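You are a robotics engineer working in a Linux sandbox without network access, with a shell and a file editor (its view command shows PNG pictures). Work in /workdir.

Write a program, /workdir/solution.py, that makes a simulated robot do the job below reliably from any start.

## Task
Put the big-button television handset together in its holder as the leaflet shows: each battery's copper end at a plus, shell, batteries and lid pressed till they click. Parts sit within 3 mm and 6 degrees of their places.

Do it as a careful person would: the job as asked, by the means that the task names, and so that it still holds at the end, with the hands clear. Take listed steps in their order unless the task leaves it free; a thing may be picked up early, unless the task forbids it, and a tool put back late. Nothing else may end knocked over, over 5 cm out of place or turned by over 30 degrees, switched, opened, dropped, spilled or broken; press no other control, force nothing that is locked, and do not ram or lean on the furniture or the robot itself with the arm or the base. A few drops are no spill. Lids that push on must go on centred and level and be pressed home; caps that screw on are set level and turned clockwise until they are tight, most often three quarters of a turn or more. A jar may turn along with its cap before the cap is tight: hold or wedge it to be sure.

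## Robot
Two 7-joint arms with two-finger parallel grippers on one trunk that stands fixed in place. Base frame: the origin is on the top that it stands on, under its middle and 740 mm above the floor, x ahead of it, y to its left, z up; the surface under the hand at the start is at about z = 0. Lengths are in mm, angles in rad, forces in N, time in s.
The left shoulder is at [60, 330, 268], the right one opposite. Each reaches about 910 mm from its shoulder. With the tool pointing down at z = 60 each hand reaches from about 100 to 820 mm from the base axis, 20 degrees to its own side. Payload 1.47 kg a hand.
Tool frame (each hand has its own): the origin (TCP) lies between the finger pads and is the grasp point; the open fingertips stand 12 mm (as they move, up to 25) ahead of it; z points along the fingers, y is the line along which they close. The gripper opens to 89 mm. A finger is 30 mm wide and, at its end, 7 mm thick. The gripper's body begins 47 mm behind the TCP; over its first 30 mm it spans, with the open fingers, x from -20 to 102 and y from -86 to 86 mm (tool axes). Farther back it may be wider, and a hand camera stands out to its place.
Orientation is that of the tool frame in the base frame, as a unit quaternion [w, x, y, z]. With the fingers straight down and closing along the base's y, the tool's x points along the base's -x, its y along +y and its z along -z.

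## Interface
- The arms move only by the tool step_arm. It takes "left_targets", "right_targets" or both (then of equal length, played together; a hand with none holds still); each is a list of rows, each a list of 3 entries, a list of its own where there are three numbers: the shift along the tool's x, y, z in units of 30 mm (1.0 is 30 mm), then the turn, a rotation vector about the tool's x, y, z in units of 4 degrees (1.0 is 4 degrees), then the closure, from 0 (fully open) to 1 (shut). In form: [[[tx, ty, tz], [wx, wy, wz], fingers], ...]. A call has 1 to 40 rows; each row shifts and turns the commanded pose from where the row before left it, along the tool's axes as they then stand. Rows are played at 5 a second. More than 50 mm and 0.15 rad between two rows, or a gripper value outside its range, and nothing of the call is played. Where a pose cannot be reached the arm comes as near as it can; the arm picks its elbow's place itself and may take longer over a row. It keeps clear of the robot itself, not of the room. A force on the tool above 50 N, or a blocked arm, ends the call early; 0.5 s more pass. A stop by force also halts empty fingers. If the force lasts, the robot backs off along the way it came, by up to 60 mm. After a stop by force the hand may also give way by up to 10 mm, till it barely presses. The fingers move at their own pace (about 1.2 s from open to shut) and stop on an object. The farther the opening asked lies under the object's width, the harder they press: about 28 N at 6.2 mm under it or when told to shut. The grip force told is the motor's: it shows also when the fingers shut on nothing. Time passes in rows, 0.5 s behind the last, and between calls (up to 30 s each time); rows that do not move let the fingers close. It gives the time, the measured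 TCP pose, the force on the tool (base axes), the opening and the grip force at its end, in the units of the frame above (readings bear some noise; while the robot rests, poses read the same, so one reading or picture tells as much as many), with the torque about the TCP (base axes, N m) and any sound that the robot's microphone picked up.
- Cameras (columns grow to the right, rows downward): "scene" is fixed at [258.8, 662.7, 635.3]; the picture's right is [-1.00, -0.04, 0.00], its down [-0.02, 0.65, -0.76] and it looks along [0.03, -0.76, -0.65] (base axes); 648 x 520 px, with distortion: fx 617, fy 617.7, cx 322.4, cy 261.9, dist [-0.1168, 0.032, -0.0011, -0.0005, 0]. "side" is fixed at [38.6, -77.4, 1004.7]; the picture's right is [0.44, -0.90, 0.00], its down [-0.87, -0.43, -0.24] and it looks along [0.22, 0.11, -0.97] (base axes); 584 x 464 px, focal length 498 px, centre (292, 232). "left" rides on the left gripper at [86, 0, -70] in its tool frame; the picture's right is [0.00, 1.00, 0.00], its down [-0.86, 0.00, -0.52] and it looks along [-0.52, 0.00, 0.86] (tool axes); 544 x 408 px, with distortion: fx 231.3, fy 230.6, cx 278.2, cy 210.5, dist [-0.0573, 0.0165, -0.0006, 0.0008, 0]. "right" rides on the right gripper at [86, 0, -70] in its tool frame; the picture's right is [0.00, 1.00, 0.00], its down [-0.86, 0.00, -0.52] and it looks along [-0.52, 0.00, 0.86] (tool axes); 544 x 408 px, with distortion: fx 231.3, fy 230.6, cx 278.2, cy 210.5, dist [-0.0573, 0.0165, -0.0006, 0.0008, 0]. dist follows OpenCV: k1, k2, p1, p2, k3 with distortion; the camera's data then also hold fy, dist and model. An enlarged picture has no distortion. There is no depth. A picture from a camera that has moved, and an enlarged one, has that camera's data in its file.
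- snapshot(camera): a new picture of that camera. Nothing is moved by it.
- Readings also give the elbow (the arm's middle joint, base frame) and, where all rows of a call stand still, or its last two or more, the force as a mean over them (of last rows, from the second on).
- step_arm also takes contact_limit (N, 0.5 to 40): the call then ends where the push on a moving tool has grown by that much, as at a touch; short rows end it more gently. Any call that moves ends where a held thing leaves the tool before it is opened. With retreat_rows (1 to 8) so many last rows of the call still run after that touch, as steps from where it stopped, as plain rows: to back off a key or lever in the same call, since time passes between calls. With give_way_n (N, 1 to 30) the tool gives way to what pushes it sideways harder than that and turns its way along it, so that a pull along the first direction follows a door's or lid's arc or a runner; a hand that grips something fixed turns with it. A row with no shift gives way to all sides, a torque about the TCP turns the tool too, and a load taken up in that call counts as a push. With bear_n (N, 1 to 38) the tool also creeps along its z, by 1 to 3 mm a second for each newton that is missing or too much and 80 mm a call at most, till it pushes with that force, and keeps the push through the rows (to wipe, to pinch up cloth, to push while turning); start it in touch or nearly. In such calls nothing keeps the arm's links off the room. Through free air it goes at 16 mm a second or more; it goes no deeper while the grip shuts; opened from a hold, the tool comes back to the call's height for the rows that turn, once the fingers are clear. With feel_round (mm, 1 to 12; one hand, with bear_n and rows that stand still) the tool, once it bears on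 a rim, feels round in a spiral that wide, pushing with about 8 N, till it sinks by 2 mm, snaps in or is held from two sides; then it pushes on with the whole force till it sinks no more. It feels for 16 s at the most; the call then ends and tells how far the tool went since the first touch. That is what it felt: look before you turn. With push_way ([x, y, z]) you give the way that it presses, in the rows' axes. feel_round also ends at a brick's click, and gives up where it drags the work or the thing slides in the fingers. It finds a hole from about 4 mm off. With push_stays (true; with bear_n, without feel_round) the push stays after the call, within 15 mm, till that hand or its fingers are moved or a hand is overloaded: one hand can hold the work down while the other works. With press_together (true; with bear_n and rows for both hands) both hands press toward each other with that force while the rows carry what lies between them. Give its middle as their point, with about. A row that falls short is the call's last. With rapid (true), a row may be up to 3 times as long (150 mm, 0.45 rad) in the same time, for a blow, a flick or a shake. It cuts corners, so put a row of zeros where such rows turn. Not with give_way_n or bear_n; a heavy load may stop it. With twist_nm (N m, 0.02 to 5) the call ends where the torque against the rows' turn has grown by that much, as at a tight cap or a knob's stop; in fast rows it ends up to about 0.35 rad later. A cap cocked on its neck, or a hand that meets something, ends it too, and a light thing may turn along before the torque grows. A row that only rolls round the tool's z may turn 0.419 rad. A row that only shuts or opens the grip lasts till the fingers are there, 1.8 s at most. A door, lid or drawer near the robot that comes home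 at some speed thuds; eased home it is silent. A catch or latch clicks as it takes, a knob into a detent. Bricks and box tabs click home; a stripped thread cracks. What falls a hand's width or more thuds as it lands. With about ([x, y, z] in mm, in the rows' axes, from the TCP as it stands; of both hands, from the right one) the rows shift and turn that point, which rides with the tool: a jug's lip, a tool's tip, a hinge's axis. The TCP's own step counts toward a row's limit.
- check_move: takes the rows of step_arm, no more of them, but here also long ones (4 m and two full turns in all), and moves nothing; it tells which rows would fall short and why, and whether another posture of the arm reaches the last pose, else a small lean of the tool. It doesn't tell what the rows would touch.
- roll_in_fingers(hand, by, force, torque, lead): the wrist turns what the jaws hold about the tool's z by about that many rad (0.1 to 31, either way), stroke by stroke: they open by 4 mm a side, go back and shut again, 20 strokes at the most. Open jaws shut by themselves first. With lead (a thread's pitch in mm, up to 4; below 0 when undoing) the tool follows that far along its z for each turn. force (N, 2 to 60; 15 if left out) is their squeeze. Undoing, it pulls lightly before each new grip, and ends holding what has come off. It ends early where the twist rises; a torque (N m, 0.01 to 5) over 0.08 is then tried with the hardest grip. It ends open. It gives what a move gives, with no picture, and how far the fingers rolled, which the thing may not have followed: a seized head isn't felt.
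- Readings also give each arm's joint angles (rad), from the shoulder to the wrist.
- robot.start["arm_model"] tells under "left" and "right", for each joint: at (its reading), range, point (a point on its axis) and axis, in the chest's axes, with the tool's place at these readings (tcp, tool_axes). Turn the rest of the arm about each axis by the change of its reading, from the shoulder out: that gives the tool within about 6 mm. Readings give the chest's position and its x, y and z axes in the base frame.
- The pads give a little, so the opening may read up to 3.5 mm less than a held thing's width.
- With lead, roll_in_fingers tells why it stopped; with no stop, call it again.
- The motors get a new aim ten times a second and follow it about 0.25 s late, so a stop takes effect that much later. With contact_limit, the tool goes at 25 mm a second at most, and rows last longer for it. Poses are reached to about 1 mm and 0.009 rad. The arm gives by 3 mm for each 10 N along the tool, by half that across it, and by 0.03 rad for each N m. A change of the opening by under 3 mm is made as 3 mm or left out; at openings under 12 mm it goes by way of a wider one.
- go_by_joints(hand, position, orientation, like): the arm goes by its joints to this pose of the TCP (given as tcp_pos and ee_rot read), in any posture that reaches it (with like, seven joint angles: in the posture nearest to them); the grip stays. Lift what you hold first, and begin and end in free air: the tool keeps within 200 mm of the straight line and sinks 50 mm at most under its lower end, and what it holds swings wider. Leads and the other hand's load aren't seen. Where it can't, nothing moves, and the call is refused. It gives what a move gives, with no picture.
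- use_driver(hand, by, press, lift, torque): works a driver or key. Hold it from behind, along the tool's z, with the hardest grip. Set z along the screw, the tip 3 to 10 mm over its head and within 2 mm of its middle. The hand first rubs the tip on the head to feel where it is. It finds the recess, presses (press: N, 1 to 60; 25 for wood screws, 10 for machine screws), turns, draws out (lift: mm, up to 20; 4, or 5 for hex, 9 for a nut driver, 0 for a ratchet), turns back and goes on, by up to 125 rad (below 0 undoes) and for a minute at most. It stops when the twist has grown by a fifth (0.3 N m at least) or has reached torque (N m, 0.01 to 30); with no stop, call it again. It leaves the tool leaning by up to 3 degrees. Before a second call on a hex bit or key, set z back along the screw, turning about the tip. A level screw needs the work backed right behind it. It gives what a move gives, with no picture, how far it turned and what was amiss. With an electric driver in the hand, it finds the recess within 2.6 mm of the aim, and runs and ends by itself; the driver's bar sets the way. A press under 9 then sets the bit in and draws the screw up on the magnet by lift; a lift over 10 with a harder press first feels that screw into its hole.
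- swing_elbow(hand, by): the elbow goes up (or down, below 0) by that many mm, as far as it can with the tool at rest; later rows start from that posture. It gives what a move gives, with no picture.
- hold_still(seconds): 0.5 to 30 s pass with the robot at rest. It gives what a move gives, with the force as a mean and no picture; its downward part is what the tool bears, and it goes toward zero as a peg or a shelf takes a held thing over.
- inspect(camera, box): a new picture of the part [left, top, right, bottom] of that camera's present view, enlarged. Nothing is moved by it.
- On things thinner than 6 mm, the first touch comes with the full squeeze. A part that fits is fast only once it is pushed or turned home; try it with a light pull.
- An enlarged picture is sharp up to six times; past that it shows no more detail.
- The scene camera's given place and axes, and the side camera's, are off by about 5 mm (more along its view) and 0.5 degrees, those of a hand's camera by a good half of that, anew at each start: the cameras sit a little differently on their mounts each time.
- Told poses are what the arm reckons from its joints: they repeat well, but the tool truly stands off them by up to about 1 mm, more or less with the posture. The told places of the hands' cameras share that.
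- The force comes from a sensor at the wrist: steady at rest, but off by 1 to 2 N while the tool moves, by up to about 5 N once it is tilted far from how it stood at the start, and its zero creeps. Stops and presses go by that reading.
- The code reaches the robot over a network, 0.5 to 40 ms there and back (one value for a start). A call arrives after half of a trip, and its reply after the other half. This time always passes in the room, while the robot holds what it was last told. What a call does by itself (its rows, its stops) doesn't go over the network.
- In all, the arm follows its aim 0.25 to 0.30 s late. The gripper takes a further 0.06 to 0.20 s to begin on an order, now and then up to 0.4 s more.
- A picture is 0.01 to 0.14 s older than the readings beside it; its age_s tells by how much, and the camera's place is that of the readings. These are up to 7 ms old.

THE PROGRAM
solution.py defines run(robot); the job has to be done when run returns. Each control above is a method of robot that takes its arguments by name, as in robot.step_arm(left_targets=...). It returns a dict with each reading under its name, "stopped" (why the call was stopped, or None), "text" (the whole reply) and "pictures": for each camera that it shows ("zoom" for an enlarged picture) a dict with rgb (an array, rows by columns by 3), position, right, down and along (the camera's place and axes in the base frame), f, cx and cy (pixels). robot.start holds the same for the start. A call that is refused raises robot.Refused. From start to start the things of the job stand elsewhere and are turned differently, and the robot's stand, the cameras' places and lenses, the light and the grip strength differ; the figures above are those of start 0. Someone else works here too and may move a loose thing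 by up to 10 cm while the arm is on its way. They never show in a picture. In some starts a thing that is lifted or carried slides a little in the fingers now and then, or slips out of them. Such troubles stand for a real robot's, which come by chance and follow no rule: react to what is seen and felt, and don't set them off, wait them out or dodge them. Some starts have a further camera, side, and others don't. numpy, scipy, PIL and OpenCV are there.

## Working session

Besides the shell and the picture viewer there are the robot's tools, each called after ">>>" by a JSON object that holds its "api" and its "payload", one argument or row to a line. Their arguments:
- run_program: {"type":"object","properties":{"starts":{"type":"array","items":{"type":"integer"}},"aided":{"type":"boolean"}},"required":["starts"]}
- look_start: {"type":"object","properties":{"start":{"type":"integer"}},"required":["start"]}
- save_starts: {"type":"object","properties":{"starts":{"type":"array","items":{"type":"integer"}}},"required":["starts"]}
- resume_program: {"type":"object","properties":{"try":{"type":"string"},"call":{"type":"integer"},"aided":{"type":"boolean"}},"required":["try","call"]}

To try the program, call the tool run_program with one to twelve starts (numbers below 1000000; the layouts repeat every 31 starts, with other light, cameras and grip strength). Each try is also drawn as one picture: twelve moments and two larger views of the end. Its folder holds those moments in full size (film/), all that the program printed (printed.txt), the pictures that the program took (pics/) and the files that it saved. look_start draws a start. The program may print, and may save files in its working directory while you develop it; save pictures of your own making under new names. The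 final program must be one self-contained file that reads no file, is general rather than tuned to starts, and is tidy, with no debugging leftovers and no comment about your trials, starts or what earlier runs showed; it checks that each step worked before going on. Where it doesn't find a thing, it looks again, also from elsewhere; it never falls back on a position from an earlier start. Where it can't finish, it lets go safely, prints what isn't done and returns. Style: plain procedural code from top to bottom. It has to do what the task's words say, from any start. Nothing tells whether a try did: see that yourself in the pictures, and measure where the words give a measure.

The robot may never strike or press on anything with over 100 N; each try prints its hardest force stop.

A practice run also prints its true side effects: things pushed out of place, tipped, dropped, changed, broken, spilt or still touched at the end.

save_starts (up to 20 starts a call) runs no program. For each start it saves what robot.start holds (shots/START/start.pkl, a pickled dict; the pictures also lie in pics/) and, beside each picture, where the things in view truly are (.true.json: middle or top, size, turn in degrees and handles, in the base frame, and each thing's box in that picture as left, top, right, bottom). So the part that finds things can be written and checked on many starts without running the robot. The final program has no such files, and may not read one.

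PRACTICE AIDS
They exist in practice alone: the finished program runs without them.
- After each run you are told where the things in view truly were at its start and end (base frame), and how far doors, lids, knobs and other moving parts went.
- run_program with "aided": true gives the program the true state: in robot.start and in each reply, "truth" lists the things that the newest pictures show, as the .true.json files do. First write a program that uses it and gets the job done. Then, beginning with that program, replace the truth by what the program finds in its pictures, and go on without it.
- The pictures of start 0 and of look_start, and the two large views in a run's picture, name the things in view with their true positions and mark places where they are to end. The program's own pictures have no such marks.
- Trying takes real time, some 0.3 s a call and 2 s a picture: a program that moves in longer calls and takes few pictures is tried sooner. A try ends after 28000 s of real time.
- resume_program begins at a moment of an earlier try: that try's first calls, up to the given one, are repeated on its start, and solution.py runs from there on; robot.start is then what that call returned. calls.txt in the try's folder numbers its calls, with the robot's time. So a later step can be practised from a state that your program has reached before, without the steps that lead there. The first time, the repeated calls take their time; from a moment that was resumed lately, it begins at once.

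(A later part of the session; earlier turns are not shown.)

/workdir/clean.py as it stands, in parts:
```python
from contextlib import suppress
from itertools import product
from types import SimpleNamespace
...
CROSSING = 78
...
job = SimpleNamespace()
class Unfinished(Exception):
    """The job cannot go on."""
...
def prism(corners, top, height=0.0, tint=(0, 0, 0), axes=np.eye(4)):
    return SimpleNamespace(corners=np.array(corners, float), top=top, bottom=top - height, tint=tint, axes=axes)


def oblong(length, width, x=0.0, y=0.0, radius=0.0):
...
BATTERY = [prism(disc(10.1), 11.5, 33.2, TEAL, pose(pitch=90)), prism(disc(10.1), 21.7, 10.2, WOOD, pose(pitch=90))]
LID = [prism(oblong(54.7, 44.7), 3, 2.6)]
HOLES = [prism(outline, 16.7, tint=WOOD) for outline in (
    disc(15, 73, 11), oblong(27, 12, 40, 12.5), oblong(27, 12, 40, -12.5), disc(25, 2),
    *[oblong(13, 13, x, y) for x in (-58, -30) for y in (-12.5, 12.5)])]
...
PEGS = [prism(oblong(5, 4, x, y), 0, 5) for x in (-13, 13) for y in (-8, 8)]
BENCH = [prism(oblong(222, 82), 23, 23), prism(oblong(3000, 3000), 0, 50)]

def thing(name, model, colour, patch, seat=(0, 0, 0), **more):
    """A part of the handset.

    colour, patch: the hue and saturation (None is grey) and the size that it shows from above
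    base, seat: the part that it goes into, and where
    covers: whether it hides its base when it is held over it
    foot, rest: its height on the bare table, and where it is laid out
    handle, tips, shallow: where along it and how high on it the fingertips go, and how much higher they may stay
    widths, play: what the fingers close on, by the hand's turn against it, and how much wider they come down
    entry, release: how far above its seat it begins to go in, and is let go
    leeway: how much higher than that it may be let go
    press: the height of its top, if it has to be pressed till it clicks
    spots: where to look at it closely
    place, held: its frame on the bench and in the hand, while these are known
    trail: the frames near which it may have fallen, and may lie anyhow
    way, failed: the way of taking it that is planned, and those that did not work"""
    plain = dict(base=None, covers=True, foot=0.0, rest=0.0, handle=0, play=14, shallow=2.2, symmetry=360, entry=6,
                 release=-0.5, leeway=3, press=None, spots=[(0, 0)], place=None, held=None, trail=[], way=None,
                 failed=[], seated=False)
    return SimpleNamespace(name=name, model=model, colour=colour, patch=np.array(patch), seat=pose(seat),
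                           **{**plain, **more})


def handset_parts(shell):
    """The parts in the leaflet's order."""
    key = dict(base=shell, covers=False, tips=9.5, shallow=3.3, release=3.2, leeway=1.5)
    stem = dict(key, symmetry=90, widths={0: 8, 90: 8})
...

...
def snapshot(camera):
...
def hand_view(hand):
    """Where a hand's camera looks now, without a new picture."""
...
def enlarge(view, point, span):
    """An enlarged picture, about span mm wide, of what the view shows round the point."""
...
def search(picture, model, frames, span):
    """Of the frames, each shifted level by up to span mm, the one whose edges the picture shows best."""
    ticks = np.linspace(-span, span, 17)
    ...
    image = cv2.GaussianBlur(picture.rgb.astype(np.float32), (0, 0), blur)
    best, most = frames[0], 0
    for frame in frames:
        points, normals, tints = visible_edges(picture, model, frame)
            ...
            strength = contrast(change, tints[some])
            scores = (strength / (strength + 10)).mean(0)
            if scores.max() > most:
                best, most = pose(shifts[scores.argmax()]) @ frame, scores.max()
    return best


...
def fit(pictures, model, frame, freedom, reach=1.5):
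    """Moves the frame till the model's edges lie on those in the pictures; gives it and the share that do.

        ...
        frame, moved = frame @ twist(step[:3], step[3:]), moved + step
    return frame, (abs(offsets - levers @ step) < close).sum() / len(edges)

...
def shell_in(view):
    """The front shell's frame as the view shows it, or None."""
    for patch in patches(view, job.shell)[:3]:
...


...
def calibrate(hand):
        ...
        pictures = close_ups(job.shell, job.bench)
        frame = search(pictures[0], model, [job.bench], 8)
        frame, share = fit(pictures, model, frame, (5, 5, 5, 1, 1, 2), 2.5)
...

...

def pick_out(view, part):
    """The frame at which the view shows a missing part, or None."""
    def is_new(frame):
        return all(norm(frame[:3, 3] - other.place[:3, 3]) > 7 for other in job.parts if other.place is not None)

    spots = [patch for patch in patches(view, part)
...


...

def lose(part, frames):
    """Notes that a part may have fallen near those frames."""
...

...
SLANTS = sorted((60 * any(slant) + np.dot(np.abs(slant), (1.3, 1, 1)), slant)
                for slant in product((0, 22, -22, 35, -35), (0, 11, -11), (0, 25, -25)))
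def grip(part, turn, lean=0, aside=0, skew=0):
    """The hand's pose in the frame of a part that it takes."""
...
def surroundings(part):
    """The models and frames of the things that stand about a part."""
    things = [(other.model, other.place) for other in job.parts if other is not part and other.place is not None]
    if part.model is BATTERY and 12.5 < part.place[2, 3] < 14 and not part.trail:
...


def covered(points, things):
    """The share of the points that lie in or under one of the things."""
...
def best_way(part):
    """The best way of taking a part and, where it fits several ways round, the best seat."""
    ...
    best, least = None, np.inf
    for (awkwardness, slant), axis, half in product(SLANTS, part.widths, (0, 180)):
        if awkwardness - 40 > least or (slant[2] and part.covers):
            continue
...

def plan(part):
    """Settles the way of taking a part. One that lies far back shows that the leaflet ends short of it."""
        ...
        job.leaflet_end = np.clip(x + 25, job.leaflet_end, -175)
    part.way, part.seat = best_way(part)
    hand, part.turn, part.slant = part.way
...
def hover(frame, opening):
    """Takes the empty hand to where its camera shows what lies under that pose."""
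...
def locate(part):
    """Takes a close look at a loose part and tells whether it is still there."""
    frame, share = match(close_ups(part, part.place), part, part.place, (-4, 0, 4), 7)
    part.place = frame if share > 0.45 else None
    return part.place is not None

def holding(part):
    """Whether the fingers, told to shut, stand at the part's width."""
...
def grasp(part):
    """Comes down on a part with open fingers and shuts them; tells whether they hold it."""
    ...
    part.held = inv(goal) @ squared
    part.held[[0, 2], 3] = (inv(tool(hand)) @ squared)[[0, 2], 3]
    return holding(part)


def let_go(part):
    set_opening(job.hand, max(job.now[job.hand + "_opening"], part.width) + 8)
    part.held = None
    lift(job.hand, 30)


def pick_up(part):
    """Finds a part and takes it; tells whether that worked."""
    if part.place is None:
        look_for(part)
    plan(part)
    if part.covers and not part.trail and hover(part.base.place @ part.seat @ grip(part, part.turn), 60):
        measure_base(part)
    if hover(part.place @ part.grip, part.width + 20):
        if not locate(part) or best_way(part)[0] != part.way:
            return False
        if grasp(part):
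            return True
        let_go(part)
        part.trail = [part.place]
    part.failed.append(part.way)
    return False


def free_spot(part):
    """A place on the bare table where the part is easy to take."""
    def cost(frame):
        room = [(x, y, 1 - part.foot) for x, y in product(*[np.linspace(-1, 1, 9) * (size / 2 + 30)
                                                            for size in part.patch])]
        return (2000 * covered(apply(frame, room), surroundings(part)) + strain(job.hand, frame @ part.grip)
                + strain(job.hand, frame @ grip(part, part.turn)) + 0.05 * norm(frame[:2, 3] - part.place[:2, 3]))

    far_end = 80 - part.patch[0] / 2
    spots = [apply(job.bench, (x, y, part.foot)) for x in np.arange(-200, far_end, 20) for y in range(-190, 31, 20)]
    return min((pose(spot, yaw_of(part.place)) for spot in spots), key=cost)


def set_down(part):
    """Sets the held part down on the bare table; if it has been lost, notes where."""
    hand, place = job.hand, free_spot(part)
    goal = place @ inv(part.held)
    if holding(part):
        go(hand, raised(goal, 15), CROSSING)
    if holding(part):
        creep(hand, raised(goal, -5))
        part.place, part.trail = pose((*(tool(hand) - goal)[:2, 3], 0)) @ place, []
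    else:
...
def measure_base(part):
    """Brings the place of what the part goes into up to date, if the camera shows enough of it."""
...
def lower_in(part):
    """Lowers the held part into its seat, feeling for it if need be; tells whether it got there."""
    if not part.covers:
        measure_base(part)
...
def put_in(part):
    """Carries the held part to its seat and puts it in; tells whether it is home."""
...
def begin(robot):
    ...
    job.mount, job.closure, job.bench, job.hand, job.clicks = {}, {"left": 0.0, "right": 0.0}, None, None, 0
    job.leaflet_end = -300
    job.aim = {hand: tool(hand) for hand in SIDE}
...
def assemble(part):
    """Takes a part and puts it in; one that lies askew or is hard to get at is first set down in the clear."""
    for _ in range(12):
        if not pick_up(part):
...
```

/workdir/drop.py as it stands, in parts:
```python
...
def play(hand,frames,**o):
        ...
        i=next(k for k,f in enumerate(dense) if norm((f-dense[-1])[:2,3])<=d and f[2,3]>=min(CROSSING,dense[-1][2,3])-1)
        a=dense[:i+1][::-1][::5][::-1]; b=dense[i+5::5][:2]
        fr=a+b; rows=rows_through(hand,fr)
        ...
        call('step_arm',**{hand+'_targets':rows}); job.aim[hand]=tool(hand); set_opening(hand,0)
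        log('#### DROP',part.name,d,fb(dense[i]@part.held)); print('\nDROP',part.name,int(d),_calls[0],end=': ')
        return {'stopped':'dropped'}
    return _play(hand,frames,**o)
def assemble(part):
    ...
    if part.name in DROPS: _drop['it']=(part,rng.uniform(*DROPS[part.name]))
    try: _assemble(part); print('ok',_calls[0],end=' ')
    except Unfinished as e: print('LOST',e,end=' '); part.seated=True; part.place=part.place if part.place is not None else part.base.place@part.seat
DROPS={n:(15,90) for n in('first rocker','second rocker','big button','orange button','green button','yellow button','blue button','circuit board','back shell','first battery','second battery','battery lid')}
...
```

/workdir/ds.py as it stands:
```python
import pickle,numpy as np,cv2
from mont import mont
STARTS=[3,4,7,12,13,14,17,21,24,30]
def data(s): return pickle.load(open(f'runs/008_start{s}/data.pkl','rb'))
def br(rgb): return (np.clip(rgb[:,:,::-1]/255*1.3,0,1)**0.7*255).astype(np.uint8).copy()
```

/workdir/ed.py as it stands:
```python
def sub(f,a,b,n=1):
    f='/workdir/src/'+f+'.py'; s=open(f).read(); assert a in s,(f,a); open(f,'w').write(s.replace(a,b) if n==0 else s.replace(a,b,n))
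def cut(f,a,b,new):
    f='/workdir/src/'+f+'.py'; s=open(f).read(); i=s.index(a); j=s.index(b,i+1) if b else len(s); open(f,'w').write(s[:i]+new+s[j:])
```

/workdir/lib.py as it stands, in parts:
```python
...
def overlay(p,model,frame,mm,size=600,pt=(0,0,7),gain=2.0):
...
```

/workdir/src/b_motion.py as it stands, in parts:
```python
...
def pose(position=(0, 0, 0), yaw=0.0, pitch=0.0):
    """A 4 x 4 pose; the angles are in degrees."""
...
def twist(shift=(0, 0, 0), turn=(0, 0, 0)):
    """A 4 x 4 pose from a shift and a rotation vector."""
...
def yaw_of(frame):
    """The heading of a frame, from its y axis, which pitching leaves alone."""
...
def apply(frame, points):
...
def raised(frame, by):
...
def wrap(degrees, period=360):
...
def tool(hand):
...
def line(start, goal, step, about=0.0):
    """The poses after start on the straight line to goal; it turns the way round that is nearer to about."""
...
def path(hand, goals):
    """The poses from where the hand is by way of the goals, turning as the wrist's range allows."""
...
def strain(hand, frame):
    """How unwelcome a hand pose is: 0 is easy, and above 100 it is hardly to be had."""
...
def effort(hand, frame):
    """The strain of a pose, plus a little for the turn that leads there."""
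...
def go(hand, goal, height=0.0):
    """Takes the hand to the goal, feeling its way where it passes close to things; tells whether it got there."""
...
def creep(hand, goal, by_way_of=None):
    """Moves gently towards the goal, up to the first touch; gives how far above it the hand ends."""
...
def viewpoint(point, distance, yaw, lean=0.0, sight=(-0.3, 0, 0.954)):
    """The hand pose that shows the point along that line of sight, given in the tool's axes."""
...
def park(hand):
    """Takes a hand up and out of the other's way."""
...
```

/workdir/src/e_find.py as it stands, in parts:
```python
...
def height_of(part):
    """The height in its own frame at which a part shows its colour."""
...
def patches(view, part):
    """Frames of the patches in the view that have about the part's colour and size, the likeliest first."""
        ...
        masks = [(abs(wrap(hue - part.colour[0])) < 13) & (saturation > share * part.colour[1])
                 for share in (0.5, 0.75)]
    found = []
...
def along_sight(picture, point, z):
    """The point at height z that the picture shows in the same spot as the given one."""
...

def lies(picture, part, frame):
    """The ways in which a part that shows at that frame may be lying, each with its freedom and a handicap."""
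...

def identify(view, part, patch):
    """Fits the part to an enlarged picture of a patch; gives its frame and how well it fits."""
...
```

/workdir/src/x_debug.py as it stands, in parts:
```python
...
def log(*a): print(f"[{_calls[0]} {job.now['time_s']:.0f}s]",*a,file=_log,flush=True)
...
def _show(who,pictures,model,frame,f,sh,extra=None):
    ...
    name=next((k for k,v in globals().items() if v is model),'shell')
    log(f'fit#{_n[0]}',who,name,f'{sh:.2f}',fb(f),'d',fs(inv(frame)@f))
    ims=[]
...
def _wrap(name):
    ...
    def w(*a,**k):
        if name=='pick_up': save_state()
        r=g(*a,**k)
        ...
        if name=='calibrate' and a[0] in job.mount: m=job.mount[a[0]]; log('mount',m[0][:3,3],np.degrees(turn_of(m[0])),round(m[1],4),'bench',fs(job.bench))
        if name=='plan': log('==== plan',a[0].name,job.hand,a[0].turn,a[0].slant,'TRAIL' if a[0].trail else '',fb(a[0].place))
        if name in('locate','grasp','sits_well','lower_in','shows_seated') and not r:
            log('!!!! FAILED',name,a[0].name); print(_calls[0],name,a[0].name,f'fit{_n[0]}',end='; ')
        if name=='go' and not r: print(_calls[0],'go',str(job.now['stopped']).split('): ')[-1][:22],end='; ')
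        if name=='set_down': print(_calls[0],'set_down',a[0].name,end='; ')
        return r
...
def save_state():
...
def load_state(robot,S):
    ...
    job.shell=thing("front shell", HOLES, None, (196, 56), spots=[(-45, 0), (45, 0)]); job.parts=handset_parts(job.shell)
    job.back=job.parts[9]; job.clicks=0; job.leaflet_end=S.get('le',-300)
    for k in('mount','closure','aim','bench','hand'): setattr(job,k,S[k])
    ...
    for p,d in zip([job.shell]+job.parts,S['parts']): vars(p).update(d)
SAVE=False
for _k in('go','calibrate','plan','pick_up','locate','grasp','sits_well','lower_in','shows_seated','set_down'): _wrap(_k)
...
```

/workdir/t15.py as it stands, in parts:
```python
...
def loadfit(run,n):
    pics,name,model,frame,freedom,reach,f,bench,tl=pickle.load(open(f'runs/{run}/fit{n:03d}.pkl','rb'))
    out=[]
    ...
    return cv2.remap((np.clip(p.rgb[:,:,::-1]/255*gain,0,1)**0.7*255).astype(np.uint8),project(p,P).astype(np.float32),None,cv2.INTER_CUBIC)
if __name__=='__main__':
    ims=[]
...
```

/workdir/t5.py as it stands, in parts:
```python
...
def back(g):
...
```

View /workdir/v/a.png

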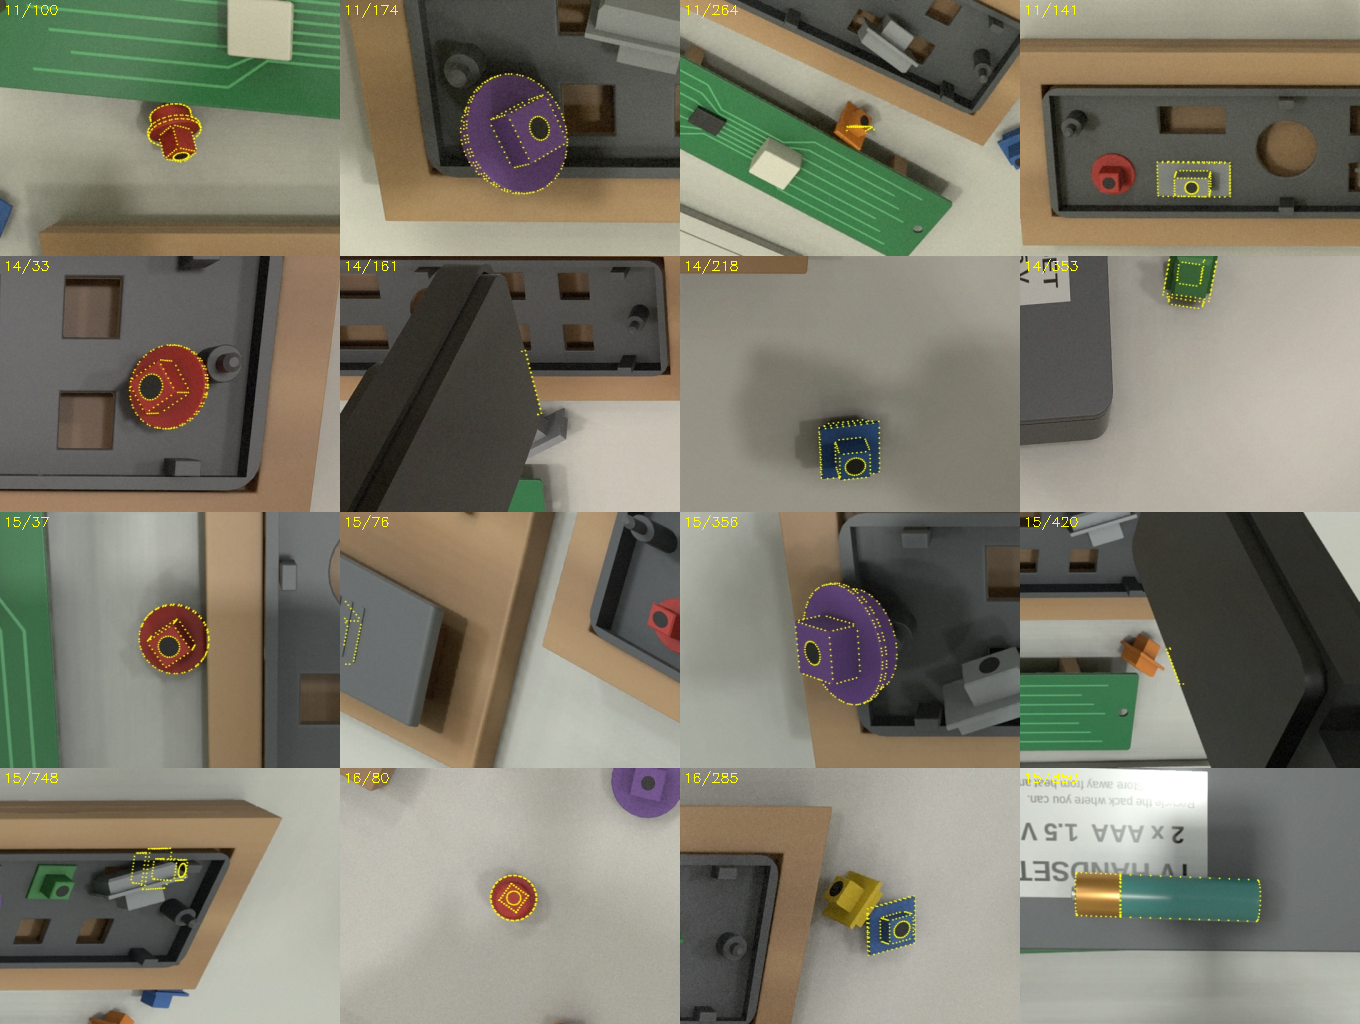

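```bash
cd /workdir; python - <<'E'
from ed import *
sub('bb_models','BENCH = [prism(oblong(222, 82), 23, 23), prism(oblong(3000, 3000), 0, 50)]','''BENCH = [prism(oblong(3000, 3000), 0, 50), prism(oblong(222, 82), 17, 17),
         *[prism(oblong(222, 16, 0, y), 23, 6) for y in (-33, 33)],
         *[prism(oblong(16, 82, x), 23, 6) for x in (-103, 103)]]''')
sub('bb_models','''    covers: whether it hides its base when it is held over it
''','''    button: whether it is one of the buttons, which may tumble and are too small to hide their base
''')
sub('bb_models','''    entry, release:''','''    faces, tipping: which ways round the hand may stand, and how far it tips the part as it sets it down
    entry, release:''')
cut('bb_models','    plain = dict','    return Simple','''    plain = dict(base=None, button=False, symmetry=360, foot=0.0, rest=0.0, handle=0, shallow=2.2, play=14,
                 faces=(0, 180), tipping=0, entry=6, release=-0.5, leeway=3, press=None, spots=[(0, 0)], place=None,
                 held=None, trail=[], way=None, failed=[], seated=False)
''')
sub('bb_models','covers=False','button=True')
sub('d_fit','''    best, most = frames[0], 0
''','''    best, most = frames[0], 0
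''')
sub('d_fit','''"""Of the frames, each shifted level by up to span mm, the one whose edges the picture shows best."""''','''"""Of the frames, each shifted level by up to span mm, the one whose edges show best; gives it and its score."""''')
sub('d_fit','scores = (strength / (strength + 10)).mean(0)','scores = (strength / (strength + 10)).sum(0) / max(len(points), 70)')
sub('d_fit','''scores.max()
    return best
''','''scores.max()
    return best, most
''')
sub('d_fit','.sum() / len(edges)','.sum() / max(len(edges), 70)')
sub('f_look','frame = search(pictures[0], model, [job.bench], 8)','frame, _ = search(pictures[0], model, [job.bench], 8)')
cut('e_find','def lies','def identify','''def lying(picture, part, frame, z, roll=0.0, pitch=0.0):
    """The frame of a part that shows where the given one does, but lies at that height and tilt."""
    middle = (0, 0, height_of(part))
    tilted = pose(along_sight(picture, apply(frame, middle), z + middle[2]), yaw_of(frame), pitch)
    return tilted @ twist(turn=(np.radians(roll), 0, 0)) @ inv(pose(middle))


def plain_lies(picture, part, frame):
    """The ways in which a part that is laid out or set down may lie, each with its freedom."""
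    ways = [(z, 0) for z in {part.rest, part.foot}]
    if part.model is BATTERY:
        ways += [(13.25, 0), (9.9, 12.7), (9.9, -12.7)]
    depth = 5 if part is job.shell else 0.15
    return [(lying(picture, part, frame, z, 0, slope), (5, 5, depth + bool(slope), 0.01, 0.1 + bool(slope), 10))
            for z, slope in ways]


def stray_lies(picture, part, frame):
    """The ways in which a part that has fallen may lie, each with its freedom."""
    roll, pitch = np.minimum(900 / part.patch[::-1], 25) * (part.model is not BATTERY, 1)
    tilts = set(product((0, roll, -roll), (0, pitch, -pitch)))
    levels = (0, 12, 24, 42) if job.back.seated else (0, 12, 24)
    if part.button:
        tilts |= {(180, 0), *[tilt for angle in (68, -68, 120, -120) for tilt in ((angle, 0), (0, angle))]}
        levels = (0, 19)
    frames = [frame] + [lying(picture, part, frame, part.foot + z, *tilt) for z, tilt in product(levels, tilts)]
    return [(frame, (6, 6, 10, roll + 0.01, pitch, 15)) for frame in frames]


def match(pictures, part, frame, turns, span):
    """The best fit of a part that lies within span mm of the frame, turned about so far; gives frame and share."""
    def likeliest(lies):
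        found = []
        for lie, freedom in lies(pictures[0], part, frame):
            middle = pose(apply(lie, (0, 0, height_of(part))))
            frames = [middle @ pose(yaw=turn) @ inv(middle) @ lie for turn in turns]
            found.append((*search(pictures[0], part.model, frames, span), freedom))
        return sorted(found, key=lambda entry: -entry[1])[:14]

    fits = [fit(pictures, part.model, found, freedom, 2.2) for found, _, freedom in likeliest(plain_lies)]
    for found, _, freedom in likeliest(stray_lies) if part.trail else []:
        found, _ = fit(pictures, part.model, found, freedom, 2.2 + 0.02 * part.patch[0])
        found, share = fit(pictures, part.model, found, freedom, 2.2)
        fits.append((found, share - 0.05))
    return max(fits, key=lambda entry: entry[1])


''')
cut('e_find','def identify',None,'''def identify(view, part, patch, slack=0):
    """Fits the part to an enlarged picture of a patch, or of what lies near it; gives its frame and share."""
    span = 7 + 0.02 * part.patch[0] + slack
    picture = enlarge(view, apply(patch, (0, 0, height_of(part))), 1.2 * part.patch[0] + 26 + 2 * span)
    if part.model is BATTERY:
        return max((match([picture], part, patch @ pose(yaw=turn) @ pose((5, 0, 0)), range(-12, 13, 4), span)
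                    for turn in (0, 180)), key=lambda entry: entry[1])
    turns = range(0, part.symmetry, 10)
    if part.symmetry == 360:
        skews = range(-15, 16, 3) if slack else range(-6, 7, 2)
        turns = [turn + skew for turn in (0, 180) for skew in skews]
    return match([picture], part, patch, turns, span)
''')
sub('e_find','for share in (0.5, 0.75)]','for share in (0.5, 0.75, 0.9)]')
cut('f_look','def pick_out','def lose','''def pick_out(view, part, guesses):
    """The frame at which the view shows a missing part, at a patch or near one of the guesses, or None."""
    def is_new(frame):
        return all(norm(frame[:3, 3] - other.place[:3, 3]) > 7 for other in job.parts if other.place is not None)

    spots = [patch for patch in patches(view, part)
             if is_new(patch) and (part.trail or (abs(apply(inv(job.bench), patch[:3, 3])[:2]) > (111, 41)).any())]
    best, most = None, 0.55 if part.trail else 0.6
    for spot, slack in [*product(spots[:4], [0]), *product(guesses, [6])]:
        frame, share = identify(view, part, spot, slack)
        if share > most and is_new(frame):
            best, most = frame, share
        if most > 0.72:
            break
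    return best


def look_down(point, distance, heading):
    """Has the working hand look down on the point, along the heading if that is easy; tells whether it can."""
    def cost(frame):
        return effort(job.hand, frame) + 10 * abs(np.sin(np.radians(yaw_of(frame) - heading)))

    views = [viewpoint(point, distance, heading + turn, lean) for turn in range(0, 360, 30) for lean in (15, 0)]
    view = min(views, key=cost)
    job.closure[job.hand] = 0.0
    return strain(job.hand, view) < 100 and go(job.hand, view, 100)


def survey(part):
    """Takes a close look at a part that has been found astray; forgets its trail if it lies as if set down."""
    if look_down(apply(part.place, (0, 0, height_of(part))), 125 + 0.5 * part.patch[0], yaw_of(part.place) + 90):
        frame, share = identify(hand_view(job.hand), part, part.place)
        part.place = frame if share > 0.5 else None
        if frame[2, 2] > 0.9999 and min(abs(frame[2, 3] - z) for z in (part.rest, part.foot)) < 0.5 < share:
            part.trail = []


def look_for(part):
    """Looks where a part may have fallen, then over the table from one place after another, till it shows."""
    across = yaw_of(job.bench) + 90
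    looks = [(apply(job.bench, (*spot, 0)), 340, across, []) for spot in (
        (0, -120), (0, 60), (-190, -20), (190, -60), (-170, -170), (60, -220), (-200, 130), (0, 0))]
    if part.trail:
        middle = np.mean([frame[:3, 3] for frame in part.trail], 0)
        guesses = part.trail if part.colour is None else []
        looks = [(middle, 220 + 0.4 * part.patch[0], heading, guesses) for heading in (across, across + 90)] + looks
    for point, distance, heading, guesses in looks:
        if not look_down(point, distance, heading):
            continue
        view = snapshot(job.hand)
        for other in job.parts:
            if other.place is None:
                other.place = pick_out(view, other, guesses if other is part else [])
        if part.place is not None and part.trail:
            survey(part)
        if part.place is not None:
            return
    if part.trail:
        raise Unfinished(f"the {part.name} was not found")
    lose(part, [job.bench])
    look_for(part)


''')
sub('g_work','for other in job.parts if other is not part and other.place is not None]','for other in job.parts\n              if other.name != part.name and other.place is not None]')
sub('g_work','in product(SLANTS, part.widths, (0, 180)):','in product(SLANTS, part.widths, part.faces):')
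sub('g_work','(slant[2] and part.covers)','(slant[2] and not part.button)')
sub('g_work','if not part.covers:','if part.button:')
sub('g_work','''    part.way, part.seat = best_way(part)''','''    if part.model is LID and abs(wrap(yaw_of(part.place) - yaw_of(job.bench))) > 90:
        part.place = part.place @ pose(yaw=180)
    part.way, part.seat = best_way(part)''')
sub('g_work','''    part.place = frame if share > 0.45 else None
    return part.place is not None''','''    if share > 0.45:
        part.place = frame
    else:
        lose(part, [part.place])
    return part.place is not None''')
sub('g_work','''    part.held[[0, 2], 3] = (inv(tool(hand)) @ squared)[[0, 2], 3]
''','''    part.held[[0, 2], 3] = (inv(tool(hand)) @ squared)[[0, 2], 3]
    job.load = part
''')
sub('g_work','''    part.held = None
''','''    part.held = job.load = None
''')
cut('g_work','def pick_up','# -----','''def pick_up(part):
    """Takes a part that has been found; tells whether that worked."""
    plan(part)
    if not (part.button or part.trail) and hover(part.base.place @ part.seat @ grip(part, part.turn), 60):
        measure_base(part)
    if hover(part.place @ part.grip, part.width + 20):
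        if not (part.trail or (locate(part) and best_way(part)[0] == part.way)):
            return False
        if grasp(part):
            return True
        let_go(part)
        lose(part, [part.place])
    part.failed.append(part.way)
    return False


def free_spot(part):
    """A place on the bare table where the part is easy to set down and to take."""
    things = surroundings(part)
    room = [(x, y, 1 - part.foot) for x, y in product(*[np.linspace(-1, 1, 9) * (size / 2 + 30) for size in part.patch])]
    options = []
    for x, y in product(np.arange(-200, 80 - part.patch[0] / 2, 20), range(-190, 31, 20)):
        spot = pose(apply(job.bench, (x, y, part.foot)), yaw_of(part.place))
        cost = 2000 * covered(apply(spot, room), things) + 0.05 * norm((spot - part.place)[:2, 3])
        for turn in range(0, 360, 45 if part.tipping else 360):
            frame, again = spot @ pose(yaw=turn, pitch=part.tipping), spot @ pose(yaw=turn) @ grip(part, part.turn)
            options.append((cost + effort(job.hand, frame @ part.grip) + strain(job.hand, again), frame))
    return min(options, key=lambda option: option[0])[1]


def set_down(part):
    """Sets the held part down on the bare table; if it has been lost, notes where."""
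    hand, place = job.hand, free_spot(part)
    goal = place @ inv(part.held)
    if holding(part):
        go(hand, raised(goal, 15), CROSSING)
    if holding(part):
        creep(hand, raised(goal, -5))
        part.place, part.trail = pose((*(tool(hand) - goal)[:2, 3], 0)) @ place, []
    else:
        lose(part, [frame @ part.held for frame in (*job.way, tool(hand)) if norm((frame - tool(hand))[:3, 3]) < 75])
    part.way = None
    part.failed.clear()
    let_go(part)


def turn_over(part):
    """Takes a tumbled button by the sides of its flange and sets it down a good way nearer to upright."""
    stem, side = part.place[:3, 2], int(abs(part.place[2, 1]) < abs(part.place[2, 0]))
    across = np.cross(stem, (0, 0, 1))
    if len(part.model[0].corners) == 4:
        across = np.copysign(1, across @ part.place[:3, side]) * part.place[:3, side]
    flange = pose(apply(part.place, (0, 0, 6.6)), np.degrees(np.arctan2(-across[0], across[1])))
    stand_in = copy(part)
    vars(stand_in).update(place=flange, widths={0: part.patch[side]}, handle=-4, tips=-4, foot=10, shallow=0, play=10,
                          faces=(0,), tipping=50)
    if pick_up(stand_in):
        set_down(stand_in)
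    lose(part, stand_in.trail or [stand_in.place])


''')
sub('a_head','from itertools','from copy import copy\nfrom itertools')
cut('h_main','    for _ in range(12)','def run','''    for _ in range(14):
        if part.place is None:
            look_for(part)
        if part.button and part.place[2, 2] < 0.6:
            turn_over(part)
        elif not pick_up(part):
            continue
        elif part.trail or any(part.slant):
            set_down(part)
        elif put_in(part):
            part.seated = True
            return
    raise Unfinished(f"the {part.name} would not go in")


def withdraw():
    """Sets down what is held and takes the hand clear."""
    if job.load:
        set_down(job.load)
    if job.hand:
        park(job.hand)


''')
sub('h_main','job.leaflet_end = -300','job.leaflet_end, job.load = -300, None')
sub('x_debug',"job.clicks=0;","job.clicks=0; job.load=None;")
sub('x_debug',"if name=='pick_up': save_state()","if name=='pick_up' and not a[0].tipping: save_state()")
sub('x_debug',"log('!!!! FAILED',name,a[0].name); print(_calls[0],name,a[0].name,f'fit{_n[0]}',end='; ')","log('!!!! FAILED',name,a[0].name); say(name[:4],a[0])")
sub('x_debug',"if name=='go' and not r: print(_calls[0],'go',str(job.now['stopped']).split('): ')[-1][:22],end='; ')","if name=='go' and not r and not QUIET: print(_calls[0],'go',str(job.now['stopped']).split('): ')[-1][4:16],end='; ')")
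sub('x_debug',"if name=='set_down': print(_calls[0],'set_down',a[0].name,end='; ')","if name=='set_down': say('tip' if a[0].tipping else 'down',a[0])")
sub('x_debug',"SAVE=False","""SAVE=False; QUIET=False
def say(what,part): print(what,end=' ') if QUIET else print(_calls[0],what,part.name.replace(' button',''),end='; ')""")
sub('x_debug',"'TRAIL' if a[0].trail else '',","'TIP' if a[0].tipping else 'TRAIL' if a[0].trail else '',")
s=open('drop.py').read()
s=s.replace("a=dense[:i+1][::-1][::5][::-1]; b=dense[i+5::5][:2]","a=path(hand,[f for f in (raised(job.aim[hand],CROSSING-job.aim[hand][2,3]),dense[i])]); b=line(dense[i],dense[min(i+10,len(dense)-1)],24)[:2]")
s=s.replace("""    try: _assemble(part); print('ok',_calls[0],end=' ')
    except Unfinished as e: print('LOST',e,end=' '); part.seated=True; part.place=part.place if part.place is not None else part.base.place@part.seat""","    _assemble(part)")
s=s.replace("print('\\nDROP',part.name,int(d),_calls[0],end=': ')","print('|',part.name[:3]+part.name.split()[1][:3],_calls[0],end=': ')")
s+="QUIET=True\n"
open('drop.py','w').write(s)
E
grep -n "covers" src/*.py; cat t15.py | head -20; cat > t17.py <<'E'
from lib import *
import pickle,sys,time
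job.shell=thing("front shell", HOLES, None, (196, 56)); job.parts=handset_parts(job.shell); job.back=job.parts[9]
def load(run,n):
    P,name,model,frame,extra,f,bench,T=pickle.load(open(f'runs/{run}/fit{n:03d}.pkl','rb'))
    ps=[]
    for d in P:
        p=SimpleNamespace(**d); p.rgb=cv2.imdecode(d['png'],1); p.smooth=cv2.GaussianBlur(p.rgb.astype(np.float32),(0,0),1.0); ps.append(p)
    job.bench=bench; part=next(q for q in job.parts if q.name==extra[0]); part.trail=[frame]; job.back.seated=extra[3]
    return ps,part,frame,extra,f
def fs(f):
    f=inv(job.bench)@f; return f"({f[0,3]:.1f},{f[1,3]:.1f},{f[2,3]:.1f} y{yaw_of(f):.0f} tilt{np.degrees(np.arccos(np.clip(f[2,2],-1,1))):.0f})"
if __name__=='__main__':
    ims=[]
    for a in sys.argv[1:]:
        r,n=a.split('/'); ps,part,frame,extra,f=load(r if '_' in r else '018_start'+r,int(n)); t=time.time()
        g,sh=match(ps,part,frame,extra[1],extra[2] if 0 else 8)
        print(a,part.name,f'{sh:.2f}',fs(g),f'{time.time()-t:.1f}s')
        im=overlay(ps[0],part.model,g,part.patch[0]+24,260,(0,0,height_of(part)),1.4); cv2.putText(im,f'{a} {sh:.2f}',(3,14),0,0.5,(0,255,0)); ims.append(im)
    while len(ims)%5: ims.append(0*ims[0])
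    cv2.imwrite('v/a.png',np.vstack([np.hstack(ims[i:i+5]) for i in range(0,len(ims),5)]))
E
for r in 11 14 15 16; do python - <<E
import re
L=open('runs/018_start$r/log.txt').read().split('\n')
for i,l in enumerate(L):
    if '#### DROP' in l:
        for m in L[i+1:]:
            q=re.search(r'fit#(\d+) identify\* \w+ ([-\d.]+)',m)
            if q: print('$r/'+q[1],q[2],end='; '); break
E
done
```

```text
from lib import *
import pickle
def loadfit(run,n):
    pics,name,model,frame,freedom,reach,f,bench,tl=pickle.load(open(f'runs/{run}/fit{n:03d}.pkl','rb'))
    out=[]
    for d in pics:
        p=SimpleNamespace(**d); p.rgb=cv2.imdecode(d['png'],1); p.smooth=cv2.GaussianBlur(p.rgb.astype(np.float32),(0,0),1.0); out.append(p)
    return out,name,model,frame,freedom,reach,f,bench,tl
def rect(p,frame,c,size,z,px=8,gain=2.2):
    u,v=np.meshgrid(np.arange(-size[0]/2,size[0]/2,1/px),np.arange(size[1]/2,-size[1]/2,-1/px))
    P=apply(frame,np.stack([u+c[0],v+c[1],0*u+z],-1))
    return cv2.remap((np.clip(p.rgb[:,:,::-1]/255*gain,0,1)**0.7*255).astype(np.uint8),project(p,P).astype(np.float32),None,cv2.INTER_CUBIC)
if __name__=='__main__':
    ims=[]
    for n in (80,85):
        pics,name,model,frame,_,_,f,_,_=loadfit('011_start0',n)
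        ims.append(rect(pics[0],f,(-49.5,0),(70,56),9))
    pics,name,model,frame,_,_,g,_,_=loadfit('011_start0',94); print(name)
    ims.append(rect(pics[0],f,(-49.5,0),(70,56),14))
    pics,name,model,frame,_,_,g,_,_=loadfit('011_start0',98); print(name)
11/36 0.43; 11/116 0.32; 11/126 0.42; 11/174 0.80; 11/223 0.43; 11/306 0.90; 11/314 0.86; 14/33 0.72; 14/124 0.47; 14/197 0.86; 14/214 0.50; 14/310 0.00; 14/851 0.80; 14/859 0.39; 14/890 0.93; 14/926 0.95; 15/30 0.54; 15/45 0.32; 15/348 0.89; 15/356 0.84; 15/364 0.44; 15/683 0.82; 15/714 0.43; 15/770 0.91; 15/806 0.50; 15/849 0.66; 16/41 0.48; 16/189 0.83; 16/197 0.89; 16/205 0.79; 16/215 0.81; 16/223 0.38; 16/267 0.83; 16/326 0.78; 16/340 0.94; 
```

```bash
cd /workdir && ls && wc -l src/* && cat mk.sh && cat t17.py && cat drop.py
```

```text
cal0.npy
cal1.py
cal2.py
calL.npy
calR.npy
clean.py
drop.py
ds.py
e1.py
ed.py
exp1.py
fit0.py
fv.py
ins.py
lg.sh
lib.py
lib0.py
m2.py
mk.sh
mont.py
mounts.pkl
old_collect.py
pics
rect.py
rs.py
runs
shots
solution.py
src
src_011
src_016
start0
t1.py
t10.py
t11.py
t12.py
t13.py
t14.py
t15.py
t16.py
t17.py
t2.py
t3.py
t4.py
t5.py
t6.py
t7.py
t8.py
t9.py
truth.py
v
   24 src/a_head.py
  231 src/b_motion.py
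  104 src/bb_models.py
   66 src/c_camera.py
  130 src/d_fit.py
  119 src/e_find.py
  175 src/f_look.py
  260 src/g_work.py
   54 src/h_main.py
   74 src/x_debug.py
 1237 total
#!/bin/bash
cd /workdir; cat $(ls src/[a-w]*_*.py | LC_ALL=C sort) > clean.py
if [ "$1" = clean ]; then cp clean.py solution.py; else cat clean.py src/x_debug.py $1 > solution.py; fi
python -c "import ast;ast.parse(open('solution.py').read())" && wc -l clean.py
from lib import *
import pickle,sys,time
job.shell=thing("front shell", HOLES, None, (196, 56)); job.parts=handset_parts(job.shell); job.back=job.parts[9]
def load(run,n):
    P,name,model,frame,extra,f,bench,T=pickle.load(open(f'runs/{run}/fit{n:03d}.pkl','rb'))
    ps=[]
    for d in P:
        p=SimpleNamespace(**d); p.rgb=cv2.imdecode(d['png'],1); p.smooth=cv2.GaussianBlur(p.rgb.astype(np.float32),(0,0),1.0); ps.append(p)
    job.bench=bench; part=next(q for q in job.parts if q.name==extra[0]); part.trail=[frame]; job.back.seated=extra[3]
    return ps,part,frame,extra,f
def fs(f):
    f=inv(job.bench)@f; return f"({f[0,3]:.1f},{f[1,3]:.1f},{f[2,3]:.1f} y{yaw_of(f):.0f} tilt{np.degrees(np.arccos(np.clip(f[2,2],-1,1))):.0f})"
if __name__=='__main__':
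    ims=[]
    for a in sys.argv[1:]:
        r,n=a.split('/'); ps,part,frame,extra,f=load(r if '_' in r else '018_start'+r,int(n)); t=time.time()
        g,sh=match(ps,part,frame,extra[1],extra[2] if 0 else 8)
        print(a,part.name,f'{sh:.2f}',fs(g),f'{time.time()-t:.1f}s')
        im=overlay(ps[0],part.model,g,part.patch[0]+24,260,(0,0,height_of(part)),1.4); cv2.putText(im,f'{a} {sh:.2f}',(3,14),0,0.5,(0,255,0)); ims.append(im)
    while len(ims)%5: ims.append(0*ims[0])
    cv2.imwrite('v/a.png',np.vstack([np.hstack(ims[i:i+5]) for i in range(0,len(ims),5)]))

import random
_drop={}; _play=play; _assemble=assemble
def play(hand,frames,**o):
    if _drop and job.closure[hand]==1 and frames is getattr(job,'way',None) and sys._getframe(3).f_code.co_name=='put_in':
        part,d=_drop.pop('it')
        dense=[frames[0]]
        for f in frames[1:]: dense+=line(dense[-1],f,4)
        i=next(k for k,f in enumerate(dense) if norm((f-dense[-1])[:2,3])<=d and f[2,3]>=min(CROSSING,dense[-1][2,3])-1)
        a=path(hand,[f for f in (raised(job.aim[hand],CROSSING-job.aim[hand][2,3]),dense[i])]); b=line(dense[i],dense[min(i+10,len(dense)-1)],24)[:2]
        fr=a+b; rows=rows_through(hand,fr)
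        while len(rows)>38: call('step_arm',**{hand+'_targets':rows[:10]}); rows=rows[10:]
        for r in rows[-len(b)-1:]: r[2]=1-(part.width+12)/89
        call('step_arm',**{hand+'_targets':rows}); job.aim[hand]=tool(hand); set_opening(hand,0)
        log('#### DROP',part.name,d,fb(dense[i]@part.held)); print('|',part.name[:3]+part.name.split()[1][:3],_calls[0],end=': ')
        return {'stopped':'dropped'}
    return _play(hand,frames,**o)
def assemble(part):
    rng=random.Random(int(abs(job.bench[0,3]*1e5))+len(part.name)*7+[p.name for p in job.parts].index(part.name))
    if part.name in DROPS: _drop['it']=(part,rng.uniform(*DROPS[part.name]))
    _assemble(part)
DROPS={n:(15,90) for n in('first rocker','second rocker','big button','orange button','green button','yellow button','blue button','circuit board','back shell','first battery','second battery','battery lid')}
DROPS['round button']=(20,200)
QUIET=True
```

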